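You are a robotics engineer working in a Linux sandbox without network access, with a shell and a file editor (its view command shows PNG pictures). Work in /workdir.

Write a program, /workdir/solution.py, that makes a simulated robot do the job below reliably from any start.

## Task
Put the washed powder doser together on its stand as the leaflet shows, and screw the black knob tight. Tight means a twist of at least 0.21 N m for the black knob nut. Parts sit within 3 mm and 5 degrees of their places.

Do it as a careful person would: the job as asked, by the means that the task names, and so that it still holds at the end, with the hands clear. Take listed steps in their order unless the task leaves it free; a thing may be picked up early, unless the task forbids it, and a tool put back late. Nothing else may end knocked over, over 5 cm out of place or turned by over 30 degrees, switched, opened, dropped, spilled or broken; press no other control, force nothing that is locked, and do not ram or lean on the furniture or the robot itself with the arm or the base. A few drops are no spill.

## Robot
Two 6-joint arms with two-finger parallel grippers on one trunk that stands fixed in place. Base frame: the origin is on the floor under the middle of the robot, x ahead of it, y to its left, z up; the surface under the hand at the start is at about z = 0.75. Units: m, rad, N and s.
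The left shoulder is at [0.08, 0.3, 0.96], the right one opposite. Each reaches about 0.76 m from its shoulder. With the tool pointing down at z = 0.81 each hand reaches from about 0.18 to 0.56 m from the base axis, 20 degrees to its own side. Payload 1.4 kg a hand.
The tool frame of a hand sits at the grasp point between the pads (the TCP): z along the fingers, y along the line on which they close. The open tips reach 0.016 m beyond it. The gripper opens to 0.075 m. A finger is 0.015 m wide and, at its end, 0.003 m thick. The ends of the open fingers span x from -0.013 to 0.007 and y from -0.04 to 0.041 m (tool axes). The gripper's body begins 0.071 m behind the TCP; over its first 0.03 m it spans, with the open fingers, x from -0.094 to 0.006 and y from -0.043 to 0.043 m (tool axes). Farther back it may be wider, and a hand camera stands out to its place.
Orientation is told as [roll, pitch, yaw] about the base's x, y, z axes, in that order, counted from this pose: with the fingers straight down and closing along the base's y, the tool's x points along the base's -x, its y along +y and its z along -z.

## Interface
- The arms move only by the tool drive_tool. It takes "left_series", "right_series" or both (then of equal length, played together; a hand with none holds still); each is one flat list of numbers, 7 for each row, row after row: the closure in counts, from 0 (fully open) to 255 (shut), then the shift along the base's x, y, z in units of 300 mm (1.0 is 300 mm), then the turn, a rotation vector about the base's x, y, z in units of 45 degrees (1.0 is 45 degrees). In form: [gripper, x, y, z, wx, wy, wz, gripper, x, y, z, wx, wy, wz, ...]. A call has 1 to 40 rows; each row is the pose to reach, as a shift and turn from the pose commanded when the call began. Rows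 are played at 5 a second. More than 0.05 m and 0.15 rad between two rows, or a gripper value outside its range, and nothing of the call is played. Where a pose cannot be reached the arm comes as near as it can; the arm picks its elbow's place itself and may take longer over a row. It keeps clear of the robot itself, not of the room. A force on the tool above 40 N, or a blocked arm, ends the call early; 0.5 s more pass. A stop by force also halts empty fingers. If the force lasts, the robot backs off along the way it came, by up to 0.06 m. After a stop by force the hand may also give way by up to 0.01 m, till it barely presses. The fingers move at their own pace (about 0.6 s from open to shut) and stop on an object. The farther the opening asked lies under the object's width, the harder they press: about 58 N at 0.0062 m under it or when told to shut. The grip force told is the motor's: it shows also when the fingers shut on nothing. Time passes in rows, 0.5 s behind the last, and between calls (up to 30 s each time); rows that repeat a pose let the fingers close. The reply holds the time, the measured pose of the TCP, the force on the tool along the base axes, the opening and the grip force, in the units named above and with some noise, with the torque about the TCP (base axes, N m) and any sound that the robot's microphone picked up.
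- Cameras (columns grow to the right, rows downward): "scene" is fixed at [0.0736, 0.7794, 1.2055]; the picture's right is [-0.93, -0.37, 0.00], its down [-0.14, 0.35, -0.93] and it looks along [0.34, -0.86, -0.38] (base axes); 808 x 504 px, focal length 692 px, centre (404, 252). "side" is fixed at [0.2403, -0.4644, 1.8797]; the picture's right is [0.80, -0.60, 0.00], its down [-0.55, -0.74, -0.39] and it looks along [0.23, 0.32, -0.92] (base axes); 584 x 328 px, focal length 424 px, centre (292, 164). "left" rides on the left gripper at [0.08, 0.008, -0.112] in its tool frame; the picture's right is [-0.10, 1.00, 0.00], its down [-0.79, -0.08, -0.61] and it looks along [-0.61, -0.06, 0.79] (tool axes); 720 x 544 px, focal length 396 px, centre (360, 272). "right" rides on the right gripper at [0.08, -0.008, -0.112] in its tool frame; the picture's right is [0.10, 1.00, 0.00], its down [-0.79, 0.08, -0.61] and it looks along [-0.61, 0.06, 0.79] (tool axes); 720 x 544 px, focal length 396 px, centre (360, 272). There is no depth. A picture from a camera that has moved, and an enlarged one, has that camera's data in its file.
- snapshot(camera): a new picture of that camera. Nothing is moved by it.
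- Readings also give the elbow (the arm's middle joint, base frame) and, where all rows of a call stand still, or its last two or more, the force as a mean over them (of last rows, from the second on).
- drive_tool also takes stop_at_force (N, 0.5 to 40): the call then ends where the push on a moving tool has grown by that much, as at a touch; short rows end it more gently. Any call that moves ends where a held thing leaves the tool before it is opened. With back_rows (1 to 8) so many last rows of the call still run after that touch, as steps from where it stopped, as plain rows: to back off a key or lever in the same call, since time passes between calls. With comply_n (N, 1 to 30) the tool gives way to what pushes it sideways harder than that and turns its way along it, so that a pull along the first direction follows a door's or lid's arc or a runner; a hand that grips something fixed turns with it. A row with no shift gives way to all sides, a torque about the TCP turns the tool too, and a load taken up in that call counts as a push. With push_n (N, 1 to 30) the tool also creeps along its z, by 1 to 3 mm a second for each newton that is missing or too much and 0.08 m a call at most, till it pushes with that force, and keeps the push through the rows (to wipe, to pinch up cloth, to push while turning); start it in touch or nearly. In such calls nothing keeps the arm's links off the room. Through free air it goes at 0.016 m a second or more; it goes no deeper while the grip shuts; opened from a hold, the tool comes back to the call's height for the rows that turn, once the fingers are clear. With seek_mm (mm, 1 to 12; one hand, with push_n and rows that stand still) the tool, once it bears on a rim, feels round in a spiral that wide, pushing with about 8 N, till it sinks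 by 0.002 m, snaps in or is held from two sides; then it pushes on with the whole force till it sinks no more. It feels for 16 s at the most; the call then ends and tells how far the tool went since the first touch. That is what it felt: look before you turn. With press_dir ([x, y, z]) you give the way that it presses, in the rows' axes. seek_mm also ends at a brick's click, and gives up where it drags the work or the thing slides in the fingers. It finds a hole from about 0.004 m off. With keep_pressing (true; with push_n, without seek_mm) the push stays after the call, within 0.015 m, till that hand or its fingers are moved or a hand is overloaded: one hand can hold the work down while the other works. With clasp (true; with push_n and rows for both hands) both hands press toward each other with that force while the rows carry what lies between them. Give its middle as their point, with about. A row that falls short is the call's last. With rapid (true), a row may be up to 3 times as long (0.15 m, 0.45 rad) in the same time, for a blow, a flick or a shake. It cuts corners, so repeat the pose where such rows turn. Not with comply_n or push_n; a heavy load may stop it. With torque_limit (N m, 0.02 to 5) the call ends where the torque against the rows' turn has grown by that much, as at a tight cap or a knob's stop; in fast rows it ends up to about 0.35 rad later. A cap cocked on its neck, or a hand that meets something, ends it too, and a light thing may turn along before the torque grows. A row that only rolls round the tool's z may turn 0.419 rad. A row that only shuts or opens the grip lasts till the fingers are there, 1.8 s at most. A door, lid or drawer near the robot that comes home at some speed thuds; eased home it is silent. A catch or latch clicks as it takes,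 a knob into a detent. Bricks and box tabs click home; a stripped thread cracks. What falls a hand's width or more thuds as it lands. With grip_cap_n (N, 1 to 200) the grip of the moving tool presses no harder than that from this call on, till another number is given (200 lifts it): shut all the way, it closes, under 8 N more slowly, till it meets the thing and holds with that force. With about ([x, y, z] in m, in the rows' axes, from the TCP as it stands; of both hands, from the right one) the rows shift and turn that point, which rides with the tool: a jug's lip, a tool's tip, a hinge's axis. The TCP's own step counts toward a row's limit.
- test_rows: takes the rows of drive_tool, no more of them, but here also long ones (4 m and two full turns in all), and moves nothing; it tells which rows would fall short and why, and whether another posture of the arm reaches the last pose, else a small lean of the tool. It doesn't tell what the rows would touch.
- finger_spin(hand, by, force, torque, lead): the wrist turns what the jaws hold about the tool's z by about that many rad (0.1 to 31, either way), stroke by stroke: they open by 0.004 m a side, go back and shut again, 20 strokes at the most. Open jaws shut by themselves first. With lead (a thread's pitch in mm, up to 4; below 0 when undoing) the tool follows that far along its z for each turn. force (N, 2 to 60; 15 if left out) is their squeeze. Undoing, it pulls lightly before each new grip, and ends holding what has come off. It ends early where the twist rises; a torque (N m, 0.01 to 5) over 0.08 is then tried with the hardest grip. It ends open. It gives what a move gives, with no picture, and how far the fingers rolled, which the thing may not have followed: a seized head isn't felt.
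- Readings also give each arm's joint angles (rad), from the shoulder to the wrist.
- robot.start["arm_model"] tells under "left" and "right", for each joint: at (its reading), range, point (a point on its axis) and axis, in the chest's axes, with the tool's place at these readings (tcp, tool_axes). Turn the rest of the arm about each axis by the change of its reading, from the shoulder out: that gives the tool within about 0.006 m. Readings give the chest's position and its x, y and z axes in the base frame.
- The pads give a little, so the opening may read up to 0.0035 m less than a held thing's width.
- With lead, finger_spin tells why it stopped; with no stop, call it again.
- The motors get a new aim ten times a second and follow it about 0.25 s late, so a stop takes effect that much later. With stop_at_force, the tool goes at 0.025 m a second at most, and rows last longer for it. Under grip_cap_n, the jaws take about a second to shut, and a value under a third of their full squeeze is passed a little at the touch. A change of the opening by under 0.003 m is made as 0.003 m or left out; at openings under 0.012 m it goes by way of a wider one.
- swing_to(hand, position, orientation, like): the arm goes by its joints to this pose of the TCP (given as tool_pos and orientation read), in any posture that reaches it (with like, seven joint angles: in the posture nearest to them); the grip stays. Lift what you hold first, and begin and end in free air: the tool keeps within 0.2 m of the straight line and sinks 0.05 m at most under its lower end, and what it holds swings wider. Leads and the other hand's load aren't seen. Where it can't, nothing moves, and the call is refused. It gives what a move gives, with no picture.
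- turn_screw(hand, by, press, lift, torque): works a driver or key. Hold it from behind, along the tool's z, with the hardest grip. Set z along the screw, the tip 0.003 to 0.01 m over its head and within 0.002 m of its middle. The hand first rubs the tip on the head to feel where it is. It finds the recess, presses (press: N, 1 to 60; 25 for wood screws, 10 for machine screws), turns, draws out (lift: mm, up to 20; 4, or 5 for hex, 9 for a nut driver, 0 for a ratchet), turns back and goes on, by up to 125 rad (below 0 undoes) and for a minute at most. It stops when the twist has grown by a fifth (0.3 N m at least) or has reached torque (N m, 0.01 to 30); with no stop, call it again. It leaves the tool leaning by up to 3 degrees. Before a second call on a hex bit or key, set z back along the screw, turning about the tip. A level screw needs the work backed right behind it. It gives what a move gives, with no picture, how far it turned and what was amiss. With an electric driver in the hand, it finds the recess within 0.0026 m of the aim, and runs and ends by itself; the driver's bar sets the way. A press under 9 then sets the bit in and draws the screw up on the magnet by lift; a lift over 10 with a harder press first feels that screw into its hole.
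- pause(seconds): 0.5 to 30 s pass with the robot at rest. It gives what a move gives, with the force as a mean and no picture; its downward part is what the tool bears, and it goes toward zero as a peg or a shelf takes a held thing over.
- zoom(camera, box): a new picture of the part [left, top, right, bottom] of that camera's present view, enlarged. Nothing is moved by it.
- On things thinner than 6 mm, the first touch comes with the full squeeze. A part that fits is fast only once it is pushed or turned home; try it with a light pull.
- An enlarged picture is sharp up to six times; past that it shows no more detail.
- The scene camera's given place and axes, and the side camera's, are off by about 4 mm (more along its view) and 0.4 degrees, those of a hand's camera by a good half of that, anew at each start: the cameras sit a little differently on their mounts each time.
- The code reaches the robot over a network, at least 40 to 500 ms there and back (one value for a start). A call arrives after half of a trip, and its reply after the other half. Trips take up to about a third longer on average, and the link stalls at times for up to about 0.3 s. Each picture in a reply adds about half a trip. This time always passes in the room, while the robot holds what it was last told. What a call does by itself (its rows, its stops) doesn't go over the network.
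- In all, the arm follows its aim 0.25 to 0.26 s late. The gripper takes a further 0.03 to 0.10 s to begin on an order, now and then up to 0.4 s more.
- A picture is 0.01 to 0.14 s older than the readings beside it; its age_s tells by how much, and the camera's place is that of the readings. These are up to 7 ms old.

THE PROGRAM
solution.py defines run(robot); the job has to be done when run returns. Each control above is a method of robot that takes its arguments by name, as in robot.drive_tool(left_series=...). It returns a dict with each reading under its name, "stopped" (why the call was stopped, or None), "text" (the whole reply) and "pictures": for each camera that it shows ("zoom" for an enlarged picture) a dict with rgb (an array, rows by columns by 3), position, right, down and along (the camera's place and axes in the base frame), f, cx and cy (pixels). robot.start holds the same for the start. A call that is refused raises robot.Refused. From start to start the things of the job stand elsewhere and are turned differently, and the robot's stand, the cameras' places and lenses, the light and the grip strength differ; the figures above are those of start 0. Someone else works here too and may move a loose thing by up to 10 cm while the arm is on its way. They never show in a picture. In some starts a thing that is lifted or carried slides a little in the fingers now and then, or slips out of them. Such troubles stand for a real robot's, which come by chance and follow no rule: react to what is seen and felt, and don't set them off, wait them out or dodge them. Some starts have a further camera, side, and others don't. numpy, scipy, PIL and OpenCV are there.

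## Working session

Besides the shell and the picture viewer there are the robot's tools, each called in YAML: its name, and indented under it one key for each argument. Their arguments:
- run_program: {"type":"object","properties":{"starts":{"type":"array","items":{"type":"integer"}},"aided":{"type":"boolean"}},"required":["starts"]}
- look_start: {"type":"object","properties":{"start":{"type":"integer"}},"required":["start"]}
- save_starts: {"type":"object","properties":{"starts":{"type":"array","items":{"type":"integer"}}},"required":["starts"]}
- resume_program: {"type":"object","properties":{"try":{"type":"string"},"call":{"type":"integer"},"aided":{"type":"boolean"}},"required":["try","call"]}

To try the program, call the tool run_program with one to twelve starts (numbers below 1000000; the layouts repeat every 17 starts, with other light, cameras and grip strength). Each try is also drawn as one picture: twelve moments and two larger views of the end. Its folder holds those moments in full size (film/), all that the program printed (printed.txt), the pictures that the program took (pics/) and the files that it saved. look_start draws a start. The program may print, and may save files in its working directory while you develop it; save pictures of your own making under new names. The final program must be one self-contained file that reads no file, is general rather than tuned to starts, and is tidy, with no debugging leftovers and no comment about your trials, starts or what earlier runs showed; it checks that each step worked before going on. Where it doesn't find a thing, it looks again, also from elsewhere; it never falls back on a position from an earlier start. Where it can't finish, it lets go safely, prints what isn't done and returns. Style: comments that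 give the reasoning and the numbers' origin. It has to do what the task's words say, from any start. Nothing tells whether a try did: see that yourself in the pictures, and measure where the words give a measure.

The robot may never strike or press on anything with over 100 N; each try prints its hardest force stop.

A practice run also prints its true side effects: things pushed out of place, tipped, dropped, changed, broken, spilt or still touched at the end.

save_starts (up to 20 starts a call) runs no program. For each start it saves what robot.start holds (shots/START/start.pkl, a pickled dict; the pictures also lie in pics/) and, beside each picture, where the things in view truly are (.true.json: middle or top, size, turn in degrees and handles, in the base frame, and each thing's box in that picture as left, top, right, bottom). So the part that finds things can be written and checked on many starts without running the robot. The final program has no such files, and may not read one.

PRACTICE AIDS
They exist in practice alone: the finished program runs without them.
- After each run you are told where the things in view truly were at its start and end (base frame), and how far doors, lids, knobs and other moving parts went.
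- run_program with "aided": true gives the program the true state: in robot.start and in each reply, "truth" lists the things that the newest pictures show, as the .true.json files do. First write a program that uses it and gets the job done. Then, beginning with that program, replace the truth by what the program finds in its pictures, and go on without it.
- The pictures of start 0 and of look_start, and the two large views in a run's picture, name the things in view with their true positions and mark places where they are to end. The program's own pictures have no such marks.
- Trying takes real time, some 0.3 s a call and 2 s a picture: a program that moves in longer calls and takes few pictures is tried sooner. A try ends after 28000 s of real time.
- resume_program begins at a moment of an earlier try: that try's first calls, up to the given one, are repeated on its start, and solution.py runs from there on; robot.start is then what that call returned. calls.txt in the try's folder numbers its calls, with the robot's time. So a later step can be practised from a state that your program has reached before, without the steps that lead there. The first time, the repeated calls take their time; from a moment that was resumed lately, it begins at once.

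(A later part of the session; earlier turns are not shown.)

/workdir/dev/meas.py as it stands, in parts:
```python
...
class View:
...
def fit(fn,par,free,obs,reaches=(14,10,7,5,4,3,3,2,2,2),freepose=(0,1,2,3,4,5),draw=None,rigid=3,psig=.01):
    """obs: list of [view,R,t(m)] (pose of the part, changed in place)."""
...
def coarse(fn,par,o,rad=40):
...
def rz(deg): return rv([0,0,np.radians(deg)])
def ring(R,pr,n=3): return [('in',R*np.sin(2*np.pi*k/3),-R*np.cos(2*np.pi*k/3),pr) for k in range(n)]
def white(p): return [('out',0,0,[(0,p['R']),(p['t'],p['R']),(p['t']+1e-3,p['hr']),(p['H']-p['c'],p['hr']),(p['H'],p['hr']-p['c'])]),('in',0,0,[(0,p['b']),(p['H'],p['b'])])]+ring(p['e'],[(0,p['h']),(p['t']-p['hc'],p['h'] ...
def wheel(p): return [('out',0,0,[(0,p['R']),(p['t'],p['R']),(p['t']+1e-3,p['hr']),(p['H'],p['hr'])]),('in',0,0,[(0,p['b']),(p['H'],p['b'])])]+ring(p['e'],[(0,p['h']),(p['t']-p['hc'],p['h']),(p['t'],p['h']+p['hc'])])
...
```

run_program:
  starts: [5,6,7]
  aided: true

```text
start 5: the program ran to its end; ended at 5 s after 12 calls; force stops 0; side effects: none; picture: runs/004_start5/film.png
truly, at the start (base frame, m): outlet spout middle [0.396, 0.143, 0.772], turned -67.0 degrees; white wear plate middle [0.574, 0.244, 0.765], turned -50.0 degrees; blue cup wheel middle [0.463, 0.303, 0.762], turned -72.0 degrees; measuring cup middle [0.504, -0.065, 0.768], turned -62.0 degrees; measuring cup middle [0.481, -0.151, 0.768], turned -89.0 degrees; measuring cup middle [0.503, -0.221, 0.768], turned -107.0 degrees; yellow top plate middle [0.64, -0.204, 0.764], turned -100.0 degrees; powder hopper middle [0.591, -0.39, 0.791], turned 16.0 degrees; black knob nut middle [0.449, 0.075, 0.761], turned 97.0 degrees; berry powder tub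 middle [0.695, 0.386, 0.806], turned -83.0 degrees; orange powder tub middle [0.718, 0.263, 0.806], turned -95.0 degrees; leaflet middle [0.814, -0.274, 0.899], turned -80.0 degrees
truly, at the end (base frame, m): outlet spout middle [0.396, 0.143, 0.772], turned -67.0 degrees; white wear plate middle [0.574, 0.244, 0.765], turned -50.0 degrees; blue cup wheel middle [0.463, 0.303, 0.762], turned -72.0 degrees; measuring cup middle [0.504, -0.065, 0.768], turned -62.0 degrees; measuring cup middle [0.481, -0.151, 0.768], turned -89.0 degrees; measuring cup middle [0.503, -0.221, 0.768], turned -107.0 degrees; yellow top plate middle [0.64, -0.204, 0.764], turned -100.0 degrees; powder hopper middle [0.591, -0.39, 0.791], turned 16.0 degrees; black knob nut middle [0.449, 0.075, 0.761], turned 97.0 degrees

start 6: the program ran to its end; ended at 8 s after 12 calls; force stops 0; side effects: none; picture: runs/004_start6/film.png
truly, at the start (base frame, m): outlet spout middle [0.384, -0.002, 0.772], turned -96.0 degrees; white wear plate middle [0.608, 0.071, 0.765], turned -61.0 degrees; blue cup wheel middle [0.517, 0.182, 0.762], turned -76.0 degrees; measuring cup middle [0.475, -0.163, 0.768], turned -115.0 degrees; measuring cup middle [0.37, -0.254, 0.768], turned -59.0 degrees; measuring cup middle [0.349, -0.394, 0.768], turned -132.0 degrees; yellow top plate middle [0.536, -0.373, 0.764], turned -114.0 degrees; powder hopper middle [0.478, -0.521, 0.791], turned -18.0 degrees; black knob nut middle [0.45, -0.037, 0.761], turned 69.0 degrees; leaflet middle [0.688, -0.449, 0.899], turned -95.0 degrees; berry powder tub middle [0.766, 0.184, 0.806], turned -99.0 degrees; orange powder tub middle [0.752, 0.06, 0.806], turned -111.0 degrees
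truly, at the end (base frame, m): outlet spout middle [0.384, -0.002, 0.772], turned -96.0 degrees; white wear plate middle [0.608, 0.071, 0.765], turned -61.0 degrees; blue cup wheel middle [0.517, 0.182, 0.762], turned -76.0 degrees; measuring cup middle [0.475, -0.163, 0.768], turned -115.0 degrees; measuring cup middle [0.37, -0.254, 0.768], turned -59.0 degrees; measuring cup middle [0.349, -0.394, 0.768], turned -132.0 degrees; yellow top plate middle [0.536, -0.373, 0.764], turned -114.0 degrees; powder hopper middle [0.478, -0.521, 0.791], turned -18.0 degrees; black knob nut middle [0.45, -0.037, 0.761], turned 69.0 degrees; leaflet middle [0.688, -0.449, 0.899], turned -95.0 degrees

start 7: the program ran to its end; ended at 7 s after 12 calls; force stops 0; side effects: none; picture: runs/004_start7/film.png
truly, at the start (base frame, m): outlet spout middle [0.435, 0.211, 0.772], turned -58.0 degrees; white wear plate middle [0.559, 0.276, 0.765], turned -45.0 degrees; blue cup wheel middle [0.393, 0.34, 0.762], turned -63.0 degrees; measuring cup middle [0.43, -0.04, 0.768], turned -82.0 degrees; measuring cup middle [0.451, -0.112, 0.768], turned -80.0 degrees; measuring cup middle [0.508, -0.131, 0.768], turned -80.0 degrees; yellow top plate middle [0.623, -0.148, 0.764], turned -80.0 degrees; powder hopper middle [0.62, -0.365, 0.791], turned 23.0 degrees; black knob nut middle [0.41, 0.132, 0.761], turned 126.0 degrees; berry powder tub middle [0.669, 0.43, 0.806], turned -79.0 degrees; orange powder tub middle [0.699, 0.308, 0.806], turned -91.0 degrees; leaflet middle [0.826, -0.223, 0.899], turned -74.0 degrees
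truly, at the end (base frame, m): outlet spout middle [0.435, 0.211, 0.772], turned -58.0 degrees; white wear plate middle [0.559, 0.276, 0.765], turned -45.0 degrees; blue cup wheel middle [0.393, 0.34, 0.762], turned -63.0 degrees; measuring cup middle [0.43, -0.04, 0.768], turned -82.0 degrees; measuring cup middle [0.451, -0.112, 0.768], turned -80.0 degrees; measuring cup middle [0.508, -0.131, 0.768], turned -80.0 degrees; yellow top plate middle [0.623, -0.148, 0.764], turned -80.0 degrees; powder hopper middle [0.62, -0.365, 0.791], turned 23.0 degrees; black knob nut middle [0.41, 0.132, 0.761], turned 126.0 degrees
```

```bash
cd /workdir/dev; cat > m1.py <<'E'
from meas import *
import sys
Z={s:pickle.load(open(f'../runs/{r}_start{s}/zooms.pkl','rb')) for r,s in (('003',0),('003',2),('004',5),('004',6),('004',7))}
def obs(name,keys,z=.75):
    O=[]
    for s,cam in keys:
        T,out=Z[s];t=T[name];O.append([View(out[cam,name]),rz(t['yaw']),np.r_[t['centre'][:2],z]])
    return O
sc=lambda *k:[(s,'scene') for s in k]
jobs={'white':(white,'white wear plate',dict(R=64,t=8,hr=12,H=30,c=1.5,b=5.5,e=40,h=17.5,hc=1),sc(0,2,5,6,7),['R']),
'wheel':(wheel,'blue cup wheel',dict(R=62,t=11,hr=18,H=23,b=12.5,e=40,h=13.5,hc=1),sc(0,2,5,6,7),['R']),
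'yellow':(wheel,'yellow top plate',dict(R=62,t=12,hr=12,H=28,b=5.5,e=40,h=13.5,hc=1),sc(0,5,7)+[(5,'side'),(7,'side')],['R']),
'spout':(spout,'outlet spout',dict(R=17,r=12.5,c0=1.5,z=36,H=44,c=1.2,b0=10,zb=34,b=12),sc(0,2,5,6,7),['R']),
'cup':(cup,'measuring cup',dict(R=16,r=13,r1=13,c=1.2,z0=11,z1=24,H=35,b=10.5),sc(0,2,5,6,7),['R']),
'knob':(knob,'black knob nut',dict(R=16,r=9,z=8,H=22,c=1,b=4),sc(0,2,5,6,7),['H']),
'hopper':(hopper,'powder hopper',dict(L=100,W=17,t=5,fx=0,fy=0,r=15,z0=16,z1=52,R=36.5,Ri=35.5,H=82,e1=85,e2=85,y1=0,y2=0,h1=4.5,h2=4.5,c=.5),sc(0,2,5,6,7)+[(0,'side'),(2,'side'),(6,'side')],['L']),
}
if __name__=='__main__':
  rows=[]
  for k in sys.argv[1:]:
    fn,name,par,keys,fix=jobs[k];O=obs(name,keys)
    for o in O: coarse(fn,par,o,50)
    print(k,end=' ');par,ims=fit(fn,par,[n for n in par if n not in fix],O,reaches=(14,10,7,7,7,5,5,4,3,3,2,2,2))
    rows.append(np.hstack([im[:,104:704] for im in ims[:3]]))
  Image.fromarray(np.vstack(rows)).save('/tmp/a.png')
E
python3 m1.py white wheel yellow
```

```text
white t=7.31(0.02) hr=12.03(0.01) H=29.30(0.02) c=1.39(0.01) b=5.24(0.01) e=40.00(0.01) h=17.44(0.01) hc=1.03(0.01) | med 0.12
wheel t=10.97(0.01) hr=17.96(0.01) H=22.36(0.02) b=12.21(0.01) e=40.00(0.01) h=13.25(0.01) hc=1.03(0.01) | med 0.12
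yellow t=11.86(0.03) hr=13.95(0.01) H=27.84(0.04) b=5.18(0.02) e=39.97(0.02) h=13.34(0.01) hc=1.24(0.01) | med 0.12
```

View /tmp/a.png

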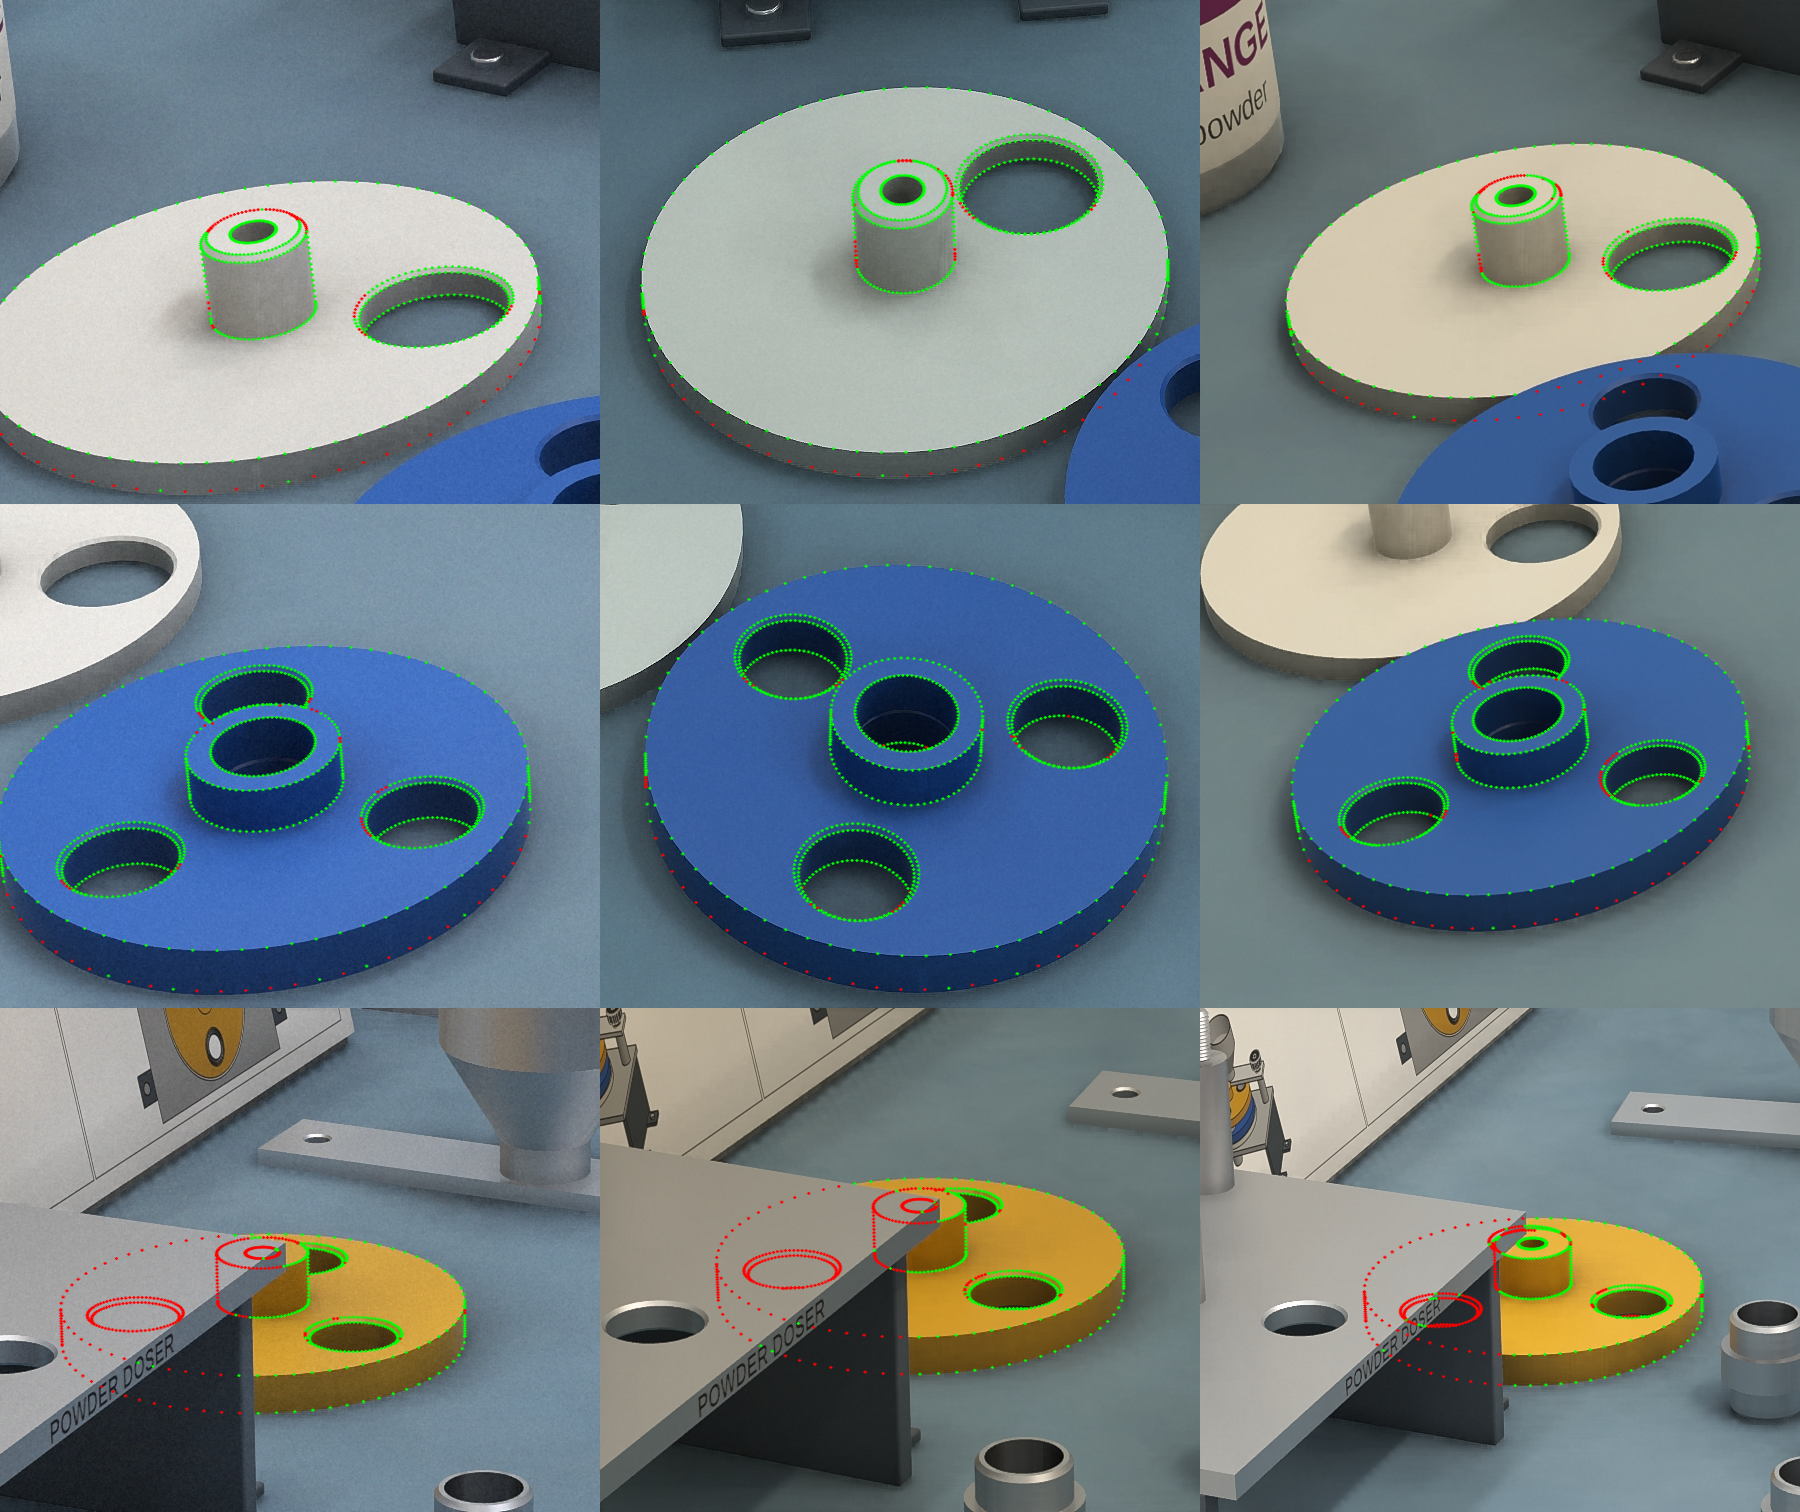

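```bash
cd /workdir/dev; python3 - <<'E'
s=open('meas.py').read()
s=s.replace("[(0,p['h']),(p['t']-p['hc'],p['h']),(p['t'],p['h']+p['hc'])]","[(0,p['h']+p['bc']),(p['bc'],p['h']),(p['t']-p['hc'],p['h']),(p['t'],p['h']+p['hc'])]")
open('meas.py','w').write(s)
s=open('m1.py').read()
s=s.replace("hc=1)","hc=1,bc=1)").replace("t=11,hr=18","t=12,hr=18").replace("hr=12,H=28","hr=14,H=28")
open('m1.py','w').write(s)
E
python3 m1.py white wheel yellow; python3 m1.py spout cup knob hopper
cat > m2.py <<'E'
from m1 import *
par=dict(L=100,F=70,B=75,t=8,sr=5,sh=62,sc=1.5,px=85,py=45,pr=9,ph=55,lh=68,lr=4,rh=76,rr=4,c=1,e=40,h=13.25,hc=1,lo=97,li=89,lf=62,lb=65,H=75)
O=obs('stand',[(2,'scene'),(5,'scene'),(6,'scene'),(7,'scene'),(0,'side'),(5,'side'),(7,'side')],.825)
Image.fromarray(np.vstack([np.hstack([o[0].rgb for o in O[:2]]),np.hstack([o[0].rgb for o in O[2:4]])])).save('/tmp/b.png')
E
python3 m2.py; python3 -c "
from PIL import Image
im=Image.open('/tmp/a.png');im.resize((1350,1512)).save('/tmp/a.png')"
```

```text
white t=8.24(0.02) hr=12.03(0.01) H=30.22(0.02) c=1.39(0.01) b=5.24(0.01) e=40.00(0.01) h=17.44(0.01) hc=1.03(0.01) bc=0.93(0.03) | med 0.12
wheel t=11.97(0.02) hr=17.96(0.01) H=23.36(0.02) b=12.20(0.01) e=40.00(0.01) h=13.25(0.01) hc=1.03(0.01) bc=1.00(0.02) | med 0.13
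yellow t=11.89(0.03) hr=13.96(0.01) H=27.85(0.04) b=5.18(0.02) e=39.98(0.02) h=13.34(0.01) hc=1.25(0.01) bc=1.10(0.05) | med 0.11
spout r=11.98(0.02) c0=1.29(0.07) z=36.09(0.06) H=44.12(0.06) c=1.03(0.01) b0=10.67(0.07) zb=32.28(0.11) b=11.87(0.01) | med 0.1
cup r=12.99(0.03) r1=13.03(0.01) c=1.41(0.02) z0=11.65(0.04) z1=23.76(0.04) H=35.33(0.04) b=10.25(0.02) | med 0.16
knob R=15.78(0.02) r=8.62(0.03) z=9.15(0.03) c=1.01(0.01) b=4.13(0.01) | med 0.17
hopper W=18.11(0.01) t=5.94(0.02) fx=0.04(0.02) fy=0.01(0.03) r=15.46(0.01) z0=17.91(0.03) z1=51.99(0.03) R=35.98(0.01) Ri=34.73(0.01) H=81.98(0.03) e1=86.04(0.02) e2=85.94(0.02) y1=-0.03(0.03) y2=-0.28(0.03) h1=4.26(0.01) h2=4.24(0.01) c=0.86(0.01) | med 0.15Traceback (most recent call last):
  File "/workdir/dev/m2.py", line 3, in <module>
    O=obs('stand',[(2,'scene'),(5,'scene'),(6,'scene'),(7,'scene'),(0,'side'),(5,'side'),(7,'side')],.825)
  File "/workdir/dev/m1.py", line 7, in obs
    T,out=Z[s];t=T[name];O.append([View(out[cam,name]),rz(t['yaw']),np.r_[t['centre'][:2],z]])
                                                          ~^^^^^^^
KeyError: 'yaw'
```

View /tmp/a.png

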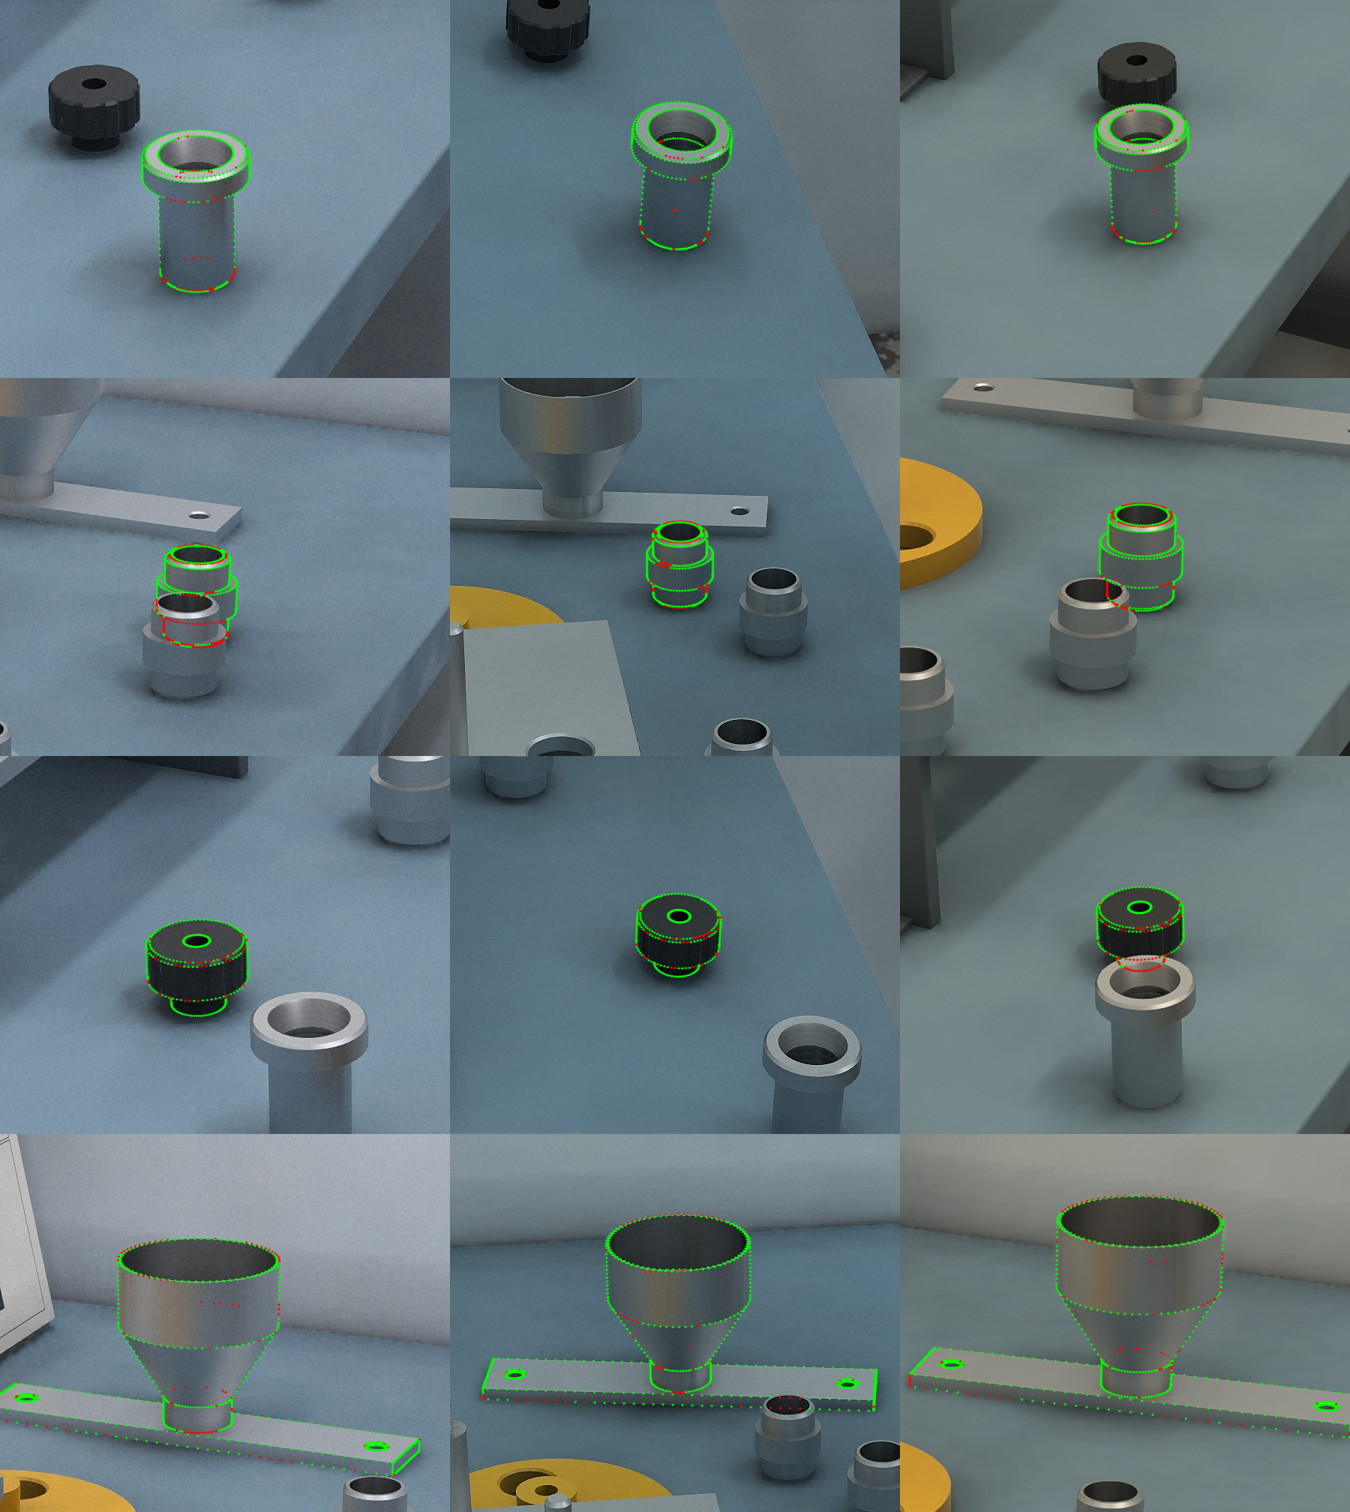

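View /tmp/b.png

```text
The path /tmp/b.png does not exist. Please provide a valid path.
```

```bash
cd /workdir/dev; cat > m2.py <<'E'
from m1 import *
Z[2][0]['stand']=dict(centre=np.array([.535,-.21,.825]),yaw=-101)
par=dict(L=103,F=70,B=72,t=8,sr=5,sh=58,sc=1.5,px=86,py=40,pr=9,ph=56,lh=70,lr=4,rh=78,rr=4,c=1,e=40,h=12.25,hc=1,lo=100,li=92,lf=62,lb=65,H=75)
O=obs('stand',[(2,'scene'),(5,'scene'),(6,'scene'),(7,'scene'),(5,'side'),(7,'side')],.825)
free=[n for n in par if n not in('px',)]
for o in O: coarse(stand,par,o,60)
O0=O
par,ims=fit(stand,par,free,O,reaches=(24,20,16,14,14,12,10,10,7,7,7,5,5,4,3,3,2,2,2),psig=.02)
for o in O: print(o[2].round(4),Rot.from_matrix(o[1]).as_euler('xyz',True).round(1))
Image.fromarray(np.vstack([np.hstack(ims[:2]),np.hstack(ims[2:4])])).save('/tmp/b.png')
E
python3 m2.py
```

```text
L=102.17(0.04) F=69.91(0.05) B=69.91(0.06) t=8.10(0.03) sr=5.01(0.02) sh=57.35(0.05) sc=1.42(0.02) py=39.92(0.03) pr=8.98(0.02) ph=57.05(0.05) lh=77.69(0.08) lr=2.97(0.03) rh=74.84(0.07) rr=2.26(0.03) c=0.01(0.03) e=39.90(0.04) h=12.25(0.02) hc=1.03(0.02) lo=102.17(0.06) li=94.25(0.16) lf=59.64(0.06) lb=59.16(0.07) H=72.72(0.11) | med 0.23
[ 0.5413 -0.1876  0.8391] [  -0.     0.  -101.7]
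[0.6089 0.0011 0.8306] [ -5.4   3.3 -80.9]
[ 0.5752 -0.1438  0.8374] [ -0.2  -0.  -96.2]
[0.5924 0.0495 0.8308] [ -0.5   0.1 -76.4]
[ 0.6566 -0.0783  0.7675] [ -3.5   0.5 -79.3]
[ 0.6182 -0.0817  0.9148] [  1.9  -0.3 -73.8]
```

View /tmp/b.png

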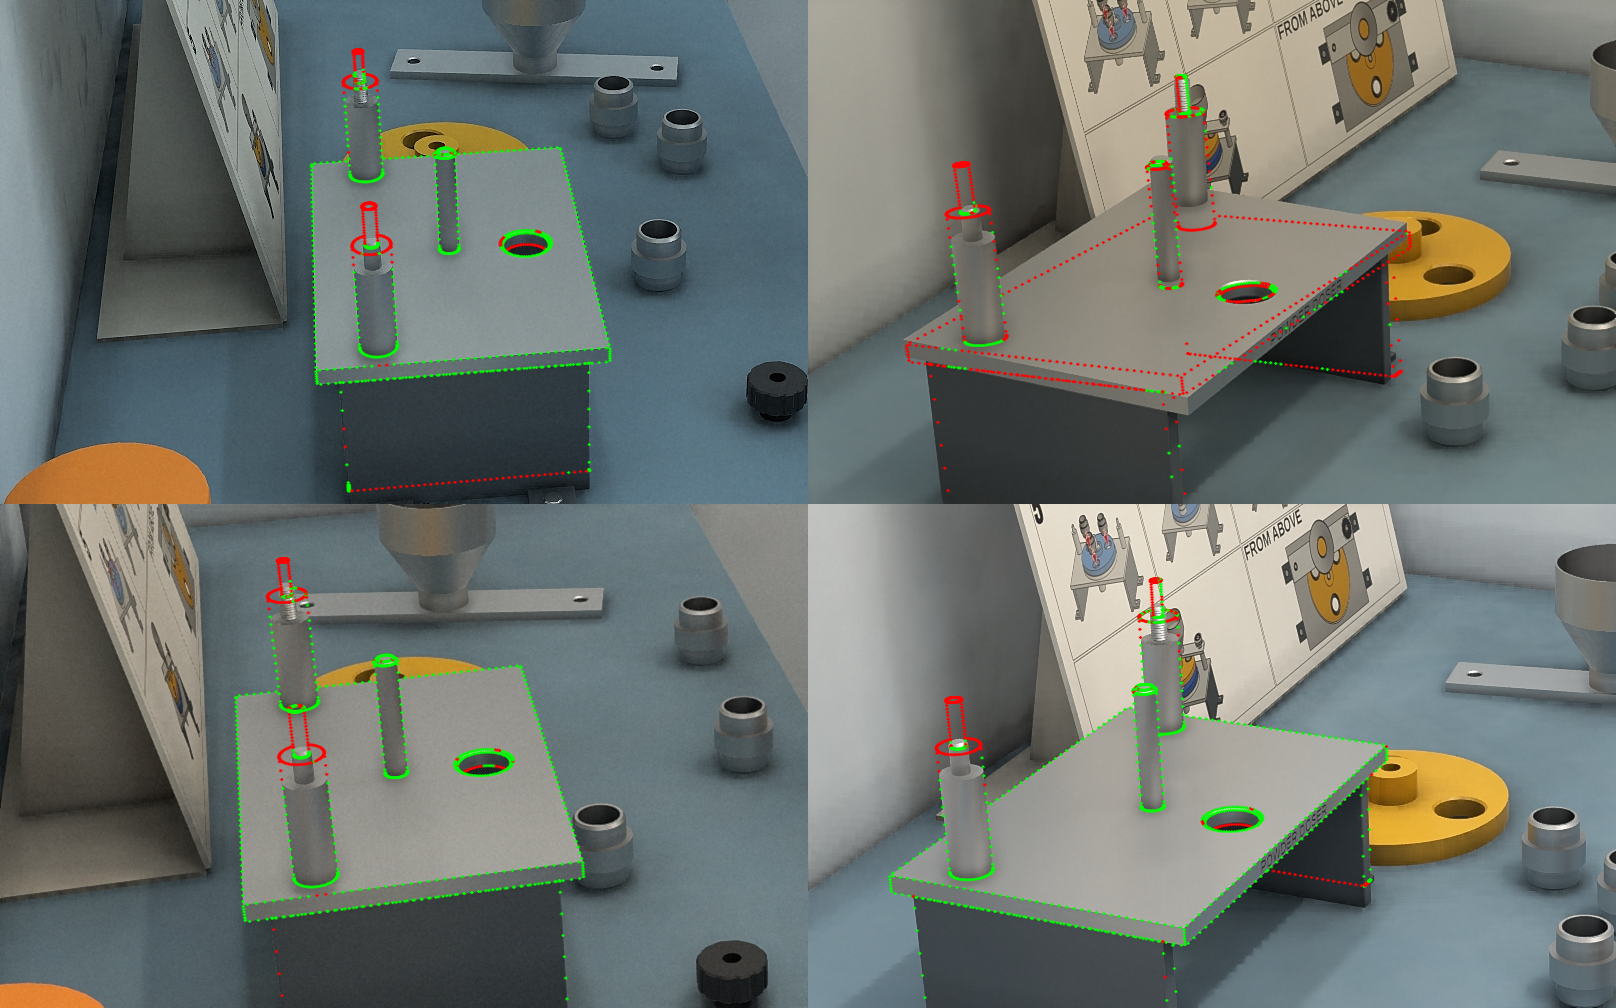

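```bash
cd /workdir/dev; cat > m2.py <<'E'
from m1 import *
par=dict(L=102,F=70,B=70,t=8,sr=5,sh=57.3,sc=1.4,px=86,py=40,pr=9,ph=45,lh=58,lr=4,rh=64,rr=4,c=1.2,e=40,h=12.25,hc=1,lo=102,li=94,lf=60,lb=60,H=86,bc=1)
O=[[View(Z[s][1]['scene','stand']),rz(y),np.array(p)] for s,y,p in ((2,-101.7,[.5413,-.1876,.8391]),(6,-96.2,[.5752,-.1438,.8374]),(7,-76.4,[.5924,.0495,.8308]))]
free=[n for n in par if n not in('px','bc')]
par,ims=fit(stand,par,free,O,reaches=(4,4,10,10,7,7,7,5,5,4,3,3,2,2,2),psig=.02,rigid=2)
for o in O: print(o[2].round(4),Rot.from_matrix(o[1]).as_euler('xyz',True).round(1))
Image.fromarray(np.hstack([ims[0][:,200:700],ims[2]])).save('/tmp/b.png')
E
python3 m2.py
```

```text
L=102.15(0.04) F=70.04(0.06) B=70.07(0.06) t=8.12(0.03) sr=5.01(0.02) sh=57.49(0.06) sc=1.44(0.03) py=40.03(0.04) pr=8.97(0.02) ph=45.53(0.04) lh=57.98(0.06) lr=3.98(0.02) rh=62.50(0.06) rr=2.82(0.02) c=-0.01(0.02) e=39.97(0.04) h=12.25(0.02) hc=1.04(0.02) lo=102.17(0.06) li=93.95(0.14) lf=59.77(0.06) lb=59.27(0.10) H=84.60(0.09) | med 0.12
[ 0.5408 -0.1892  0.8381] [-0.000e+00 -1.000e-01 -1.017e+02]
[ 0.575  -0.1456  0.8365] [ -0.2  -0.1 -96.2]
[0.5936 0.0482 0.8301] [ -0.5   0.1 -76.4]
```

View /tmp/b.png

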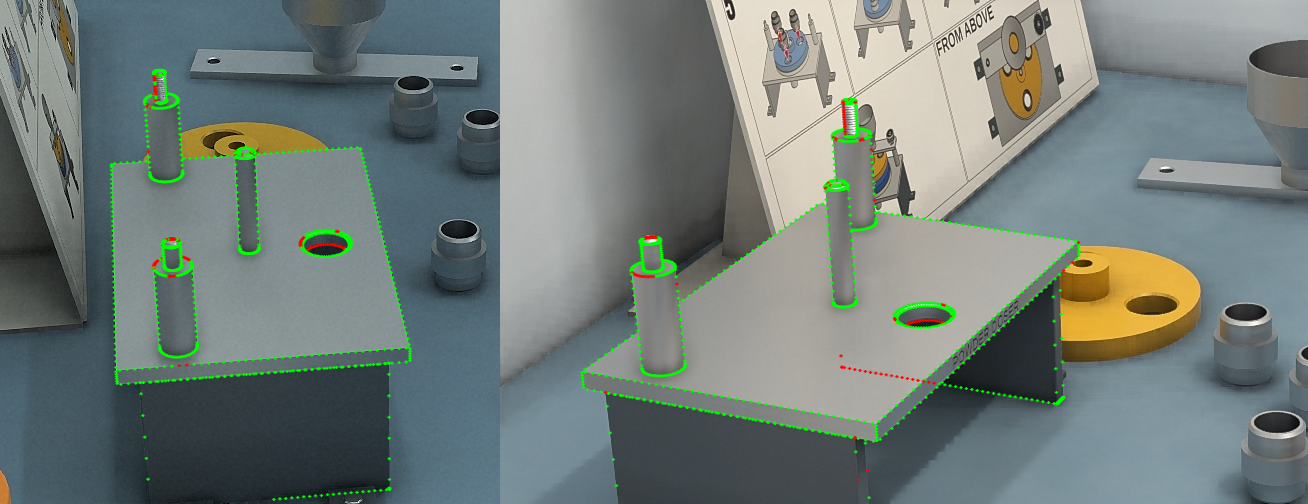

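```bash
cd /workdir; cat > solution.py <<'E'
import numpy as np, pickle
from scipy.spatial.transform import Rotation as Rot
DOWN=np.diag([-1.,1,-1])
def rv(v): return Rot.from_rotvec(v).as_matrix()
def ori(az,tilt): return rv([0,0,az])@rv([0,-tilt,0])@DOWN
LOG=[]
class H:
    def __init__(s,robot,n):
        s.r=robot;s.n=n;s.read(robot.start);s.cp,s.cR=s.p.copy(),s.R.copy();s.g=0
    def read(s,r):
        s.p=np.array(r[s.n+'_tool_pos']);s.R=Rot.from_euler('xyz',r[s.n+'_orientation']).as_matrix()@DOWN;s.last=r
    def rows(s,poses,tag='',**k):
        rows=[]
        for p,R in poses: rows+=[s.g,*((p-s.cp)/.3),*(Rot.from_matrix(R@s.cR.T).as_rotvec()/(np.pi/4))]
        r=s.r.drive_tool(**{s.n+'_series':[float(x) for x in rows]},**k);s.read(r);s.cp,s.cR=poses[-1][0].copy(),poses[-1][1].copy()
        LOG.append((tag,s.n,s.cp,s.cR,r));return r
    def go(s,p,R,tag=''):
        p=np.array(p);w=Rot.from_matrix(R@s.cR.T).as_rotvec();n=int(max(np.linalg.norm(p-s.cp)/.03,np.linalg.norm(w)/.1))+1
        return s.rows([(s.cp+(p-s.cp)*k/n,rv(w*k/n)@s.cR) for k in range(1,n+1)],tag)
    def snap(s,tag):
        r=s.r.snapshot(camera=s.n);LOG.append((tag,s.n,s.cp,s.cR,r))
def run(robot):
    L,R=H(robot,'left'),H(robot,'right')
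    L.go([.4,.35,1.0],ori(0,.5))
    R.go([.45,-.3,.98],ori(0,.5))
    c=np.array([.57,-.08,.97]);O=ori(.35,.7)
    R.go(c,O,'arrive')
    R.rows([(c,O)]*5,'wait')
    for ax in range(3):
        e=np.eye(3)[ax]*.001
        for k in list(range(2,13,2))+list(range(10,-13,-2))+list(range(-10,1,2)): R.go(c+e*k,O,f'step{ax}')
    rng=np.random.default_rng(0)
    for amp in (0,.008,.016):
      for i in range(4):
        d=rng.normal(size=3);d*=.03/np.linalg.norm(d)
        R.go(c+d,O,'away');R.go(c,O,'back')
        if amp:
            n=16;R.rows([(c+amp*(1-k/n)*np.array([np.cos(k*np.pi/2),np.sin(k*np.pi/2),(-1)**k*.8]),O) for k in range(n+1)],f'dither{amp}')
    for h,sg in ((R,-1),(L,1)):
        for i in range(14):
            tilt=rng.uniform(.15,.9);az=-sg*rng.uniform(.15,.75)
            O=ori(az,tilt);look=O@np.array([-.61,0,.79]);look=look*.75+O[:,2]*.35;look/=np.linalg.norm(look)
            cam=np.array([.6,-.05,.85])-look*rng.uniform(.24,.32)
            p=cam-O@np.array([.08,0,-.112]);p[2]=max(p[2],.95)
            h.go(p,O,'look');h.snap('pic')
        if h is R:
            h.go([.45,-.3,1.],ori(0,.6))
    L.go([.4,.35,1.0],ori(0,.5))
    LOG.append(('scene','',0,0,robot.snapshot(camera='scene')))
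    pickle.dump(LOG,open('log.pkl','wb'))
E
```

```text
(no output)
```

run_program:
  starts: [0]

```text
start 0: the program ran to its end; ended at 207 s after 167 calls; force stops 0; side effects: none; picture: runs/005_start0/film.png
truly, at the start (base frame, m): outlet spout middle [0.386, 0.071, 0.772], turned -69.0 degrees; white wear plate middle [0.59, 0.178, 0.765], turned -64.0 degrees; blue cup wheel middle [0.456, 0.236, 0.762], turned -83.0 degrees; measuring cup middle [0.44, -0.146, 0.768], turned -95.0 degrees; measuring cup middle [0.41, -0.291, 0.768], turned -80.0 degrees; measuring cup middle [0.423, -0.345, 0.768], turned -77.0 degrees; yellow top plate middle [0.577, -0.307, 0.764], turned -113.0 degrees; powder hopper middle [0.548, -0.474, 0.791], turned -2.0 degrees; black knob nut middle [0.457, 0.0, 0.761], turned 116.0 degrees; leaflet middle [0.73, -0.394, 0.899], turned -91.0 degrees; berry powder tub middle [0.738, 0.276, 0.806], turned -94.0 degrees; orange powder tub middle [0.737, 0.151, 0.806], turned -106.0 degrees
truly, at the end (base frame, m): outlet spout middle [0.386, 0.071, 0.772], turned -69.0 degrees; white wear plate middle [0.59, 0.178, 0.765], turned -64.0 degrees; blue cup wheel middle [0.456, 0.236, 0.762], turned -83.0 degrees; measuring cup middle [0.44, -0.146, 0.768], turned -95.0 degrees; measuring cup middle [0.41, -0.291, 0.768], turned -80.0 degrees; measuring cup middle [0.423, -0.345, 0.768], turned -77.0 degrees; yellow top plate middle [0.577, -0.307, 0.764], turned -113.0 degrees; powder hopper middle [0.548, -0.474, 0.791], turned -2.0 degrees; black knob nut middle [0.457, 0.0, 0.761], turned 116.0 degrees; leaflet middle [0.73, -0.394, 0.899], turned -91.0 degrees
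```

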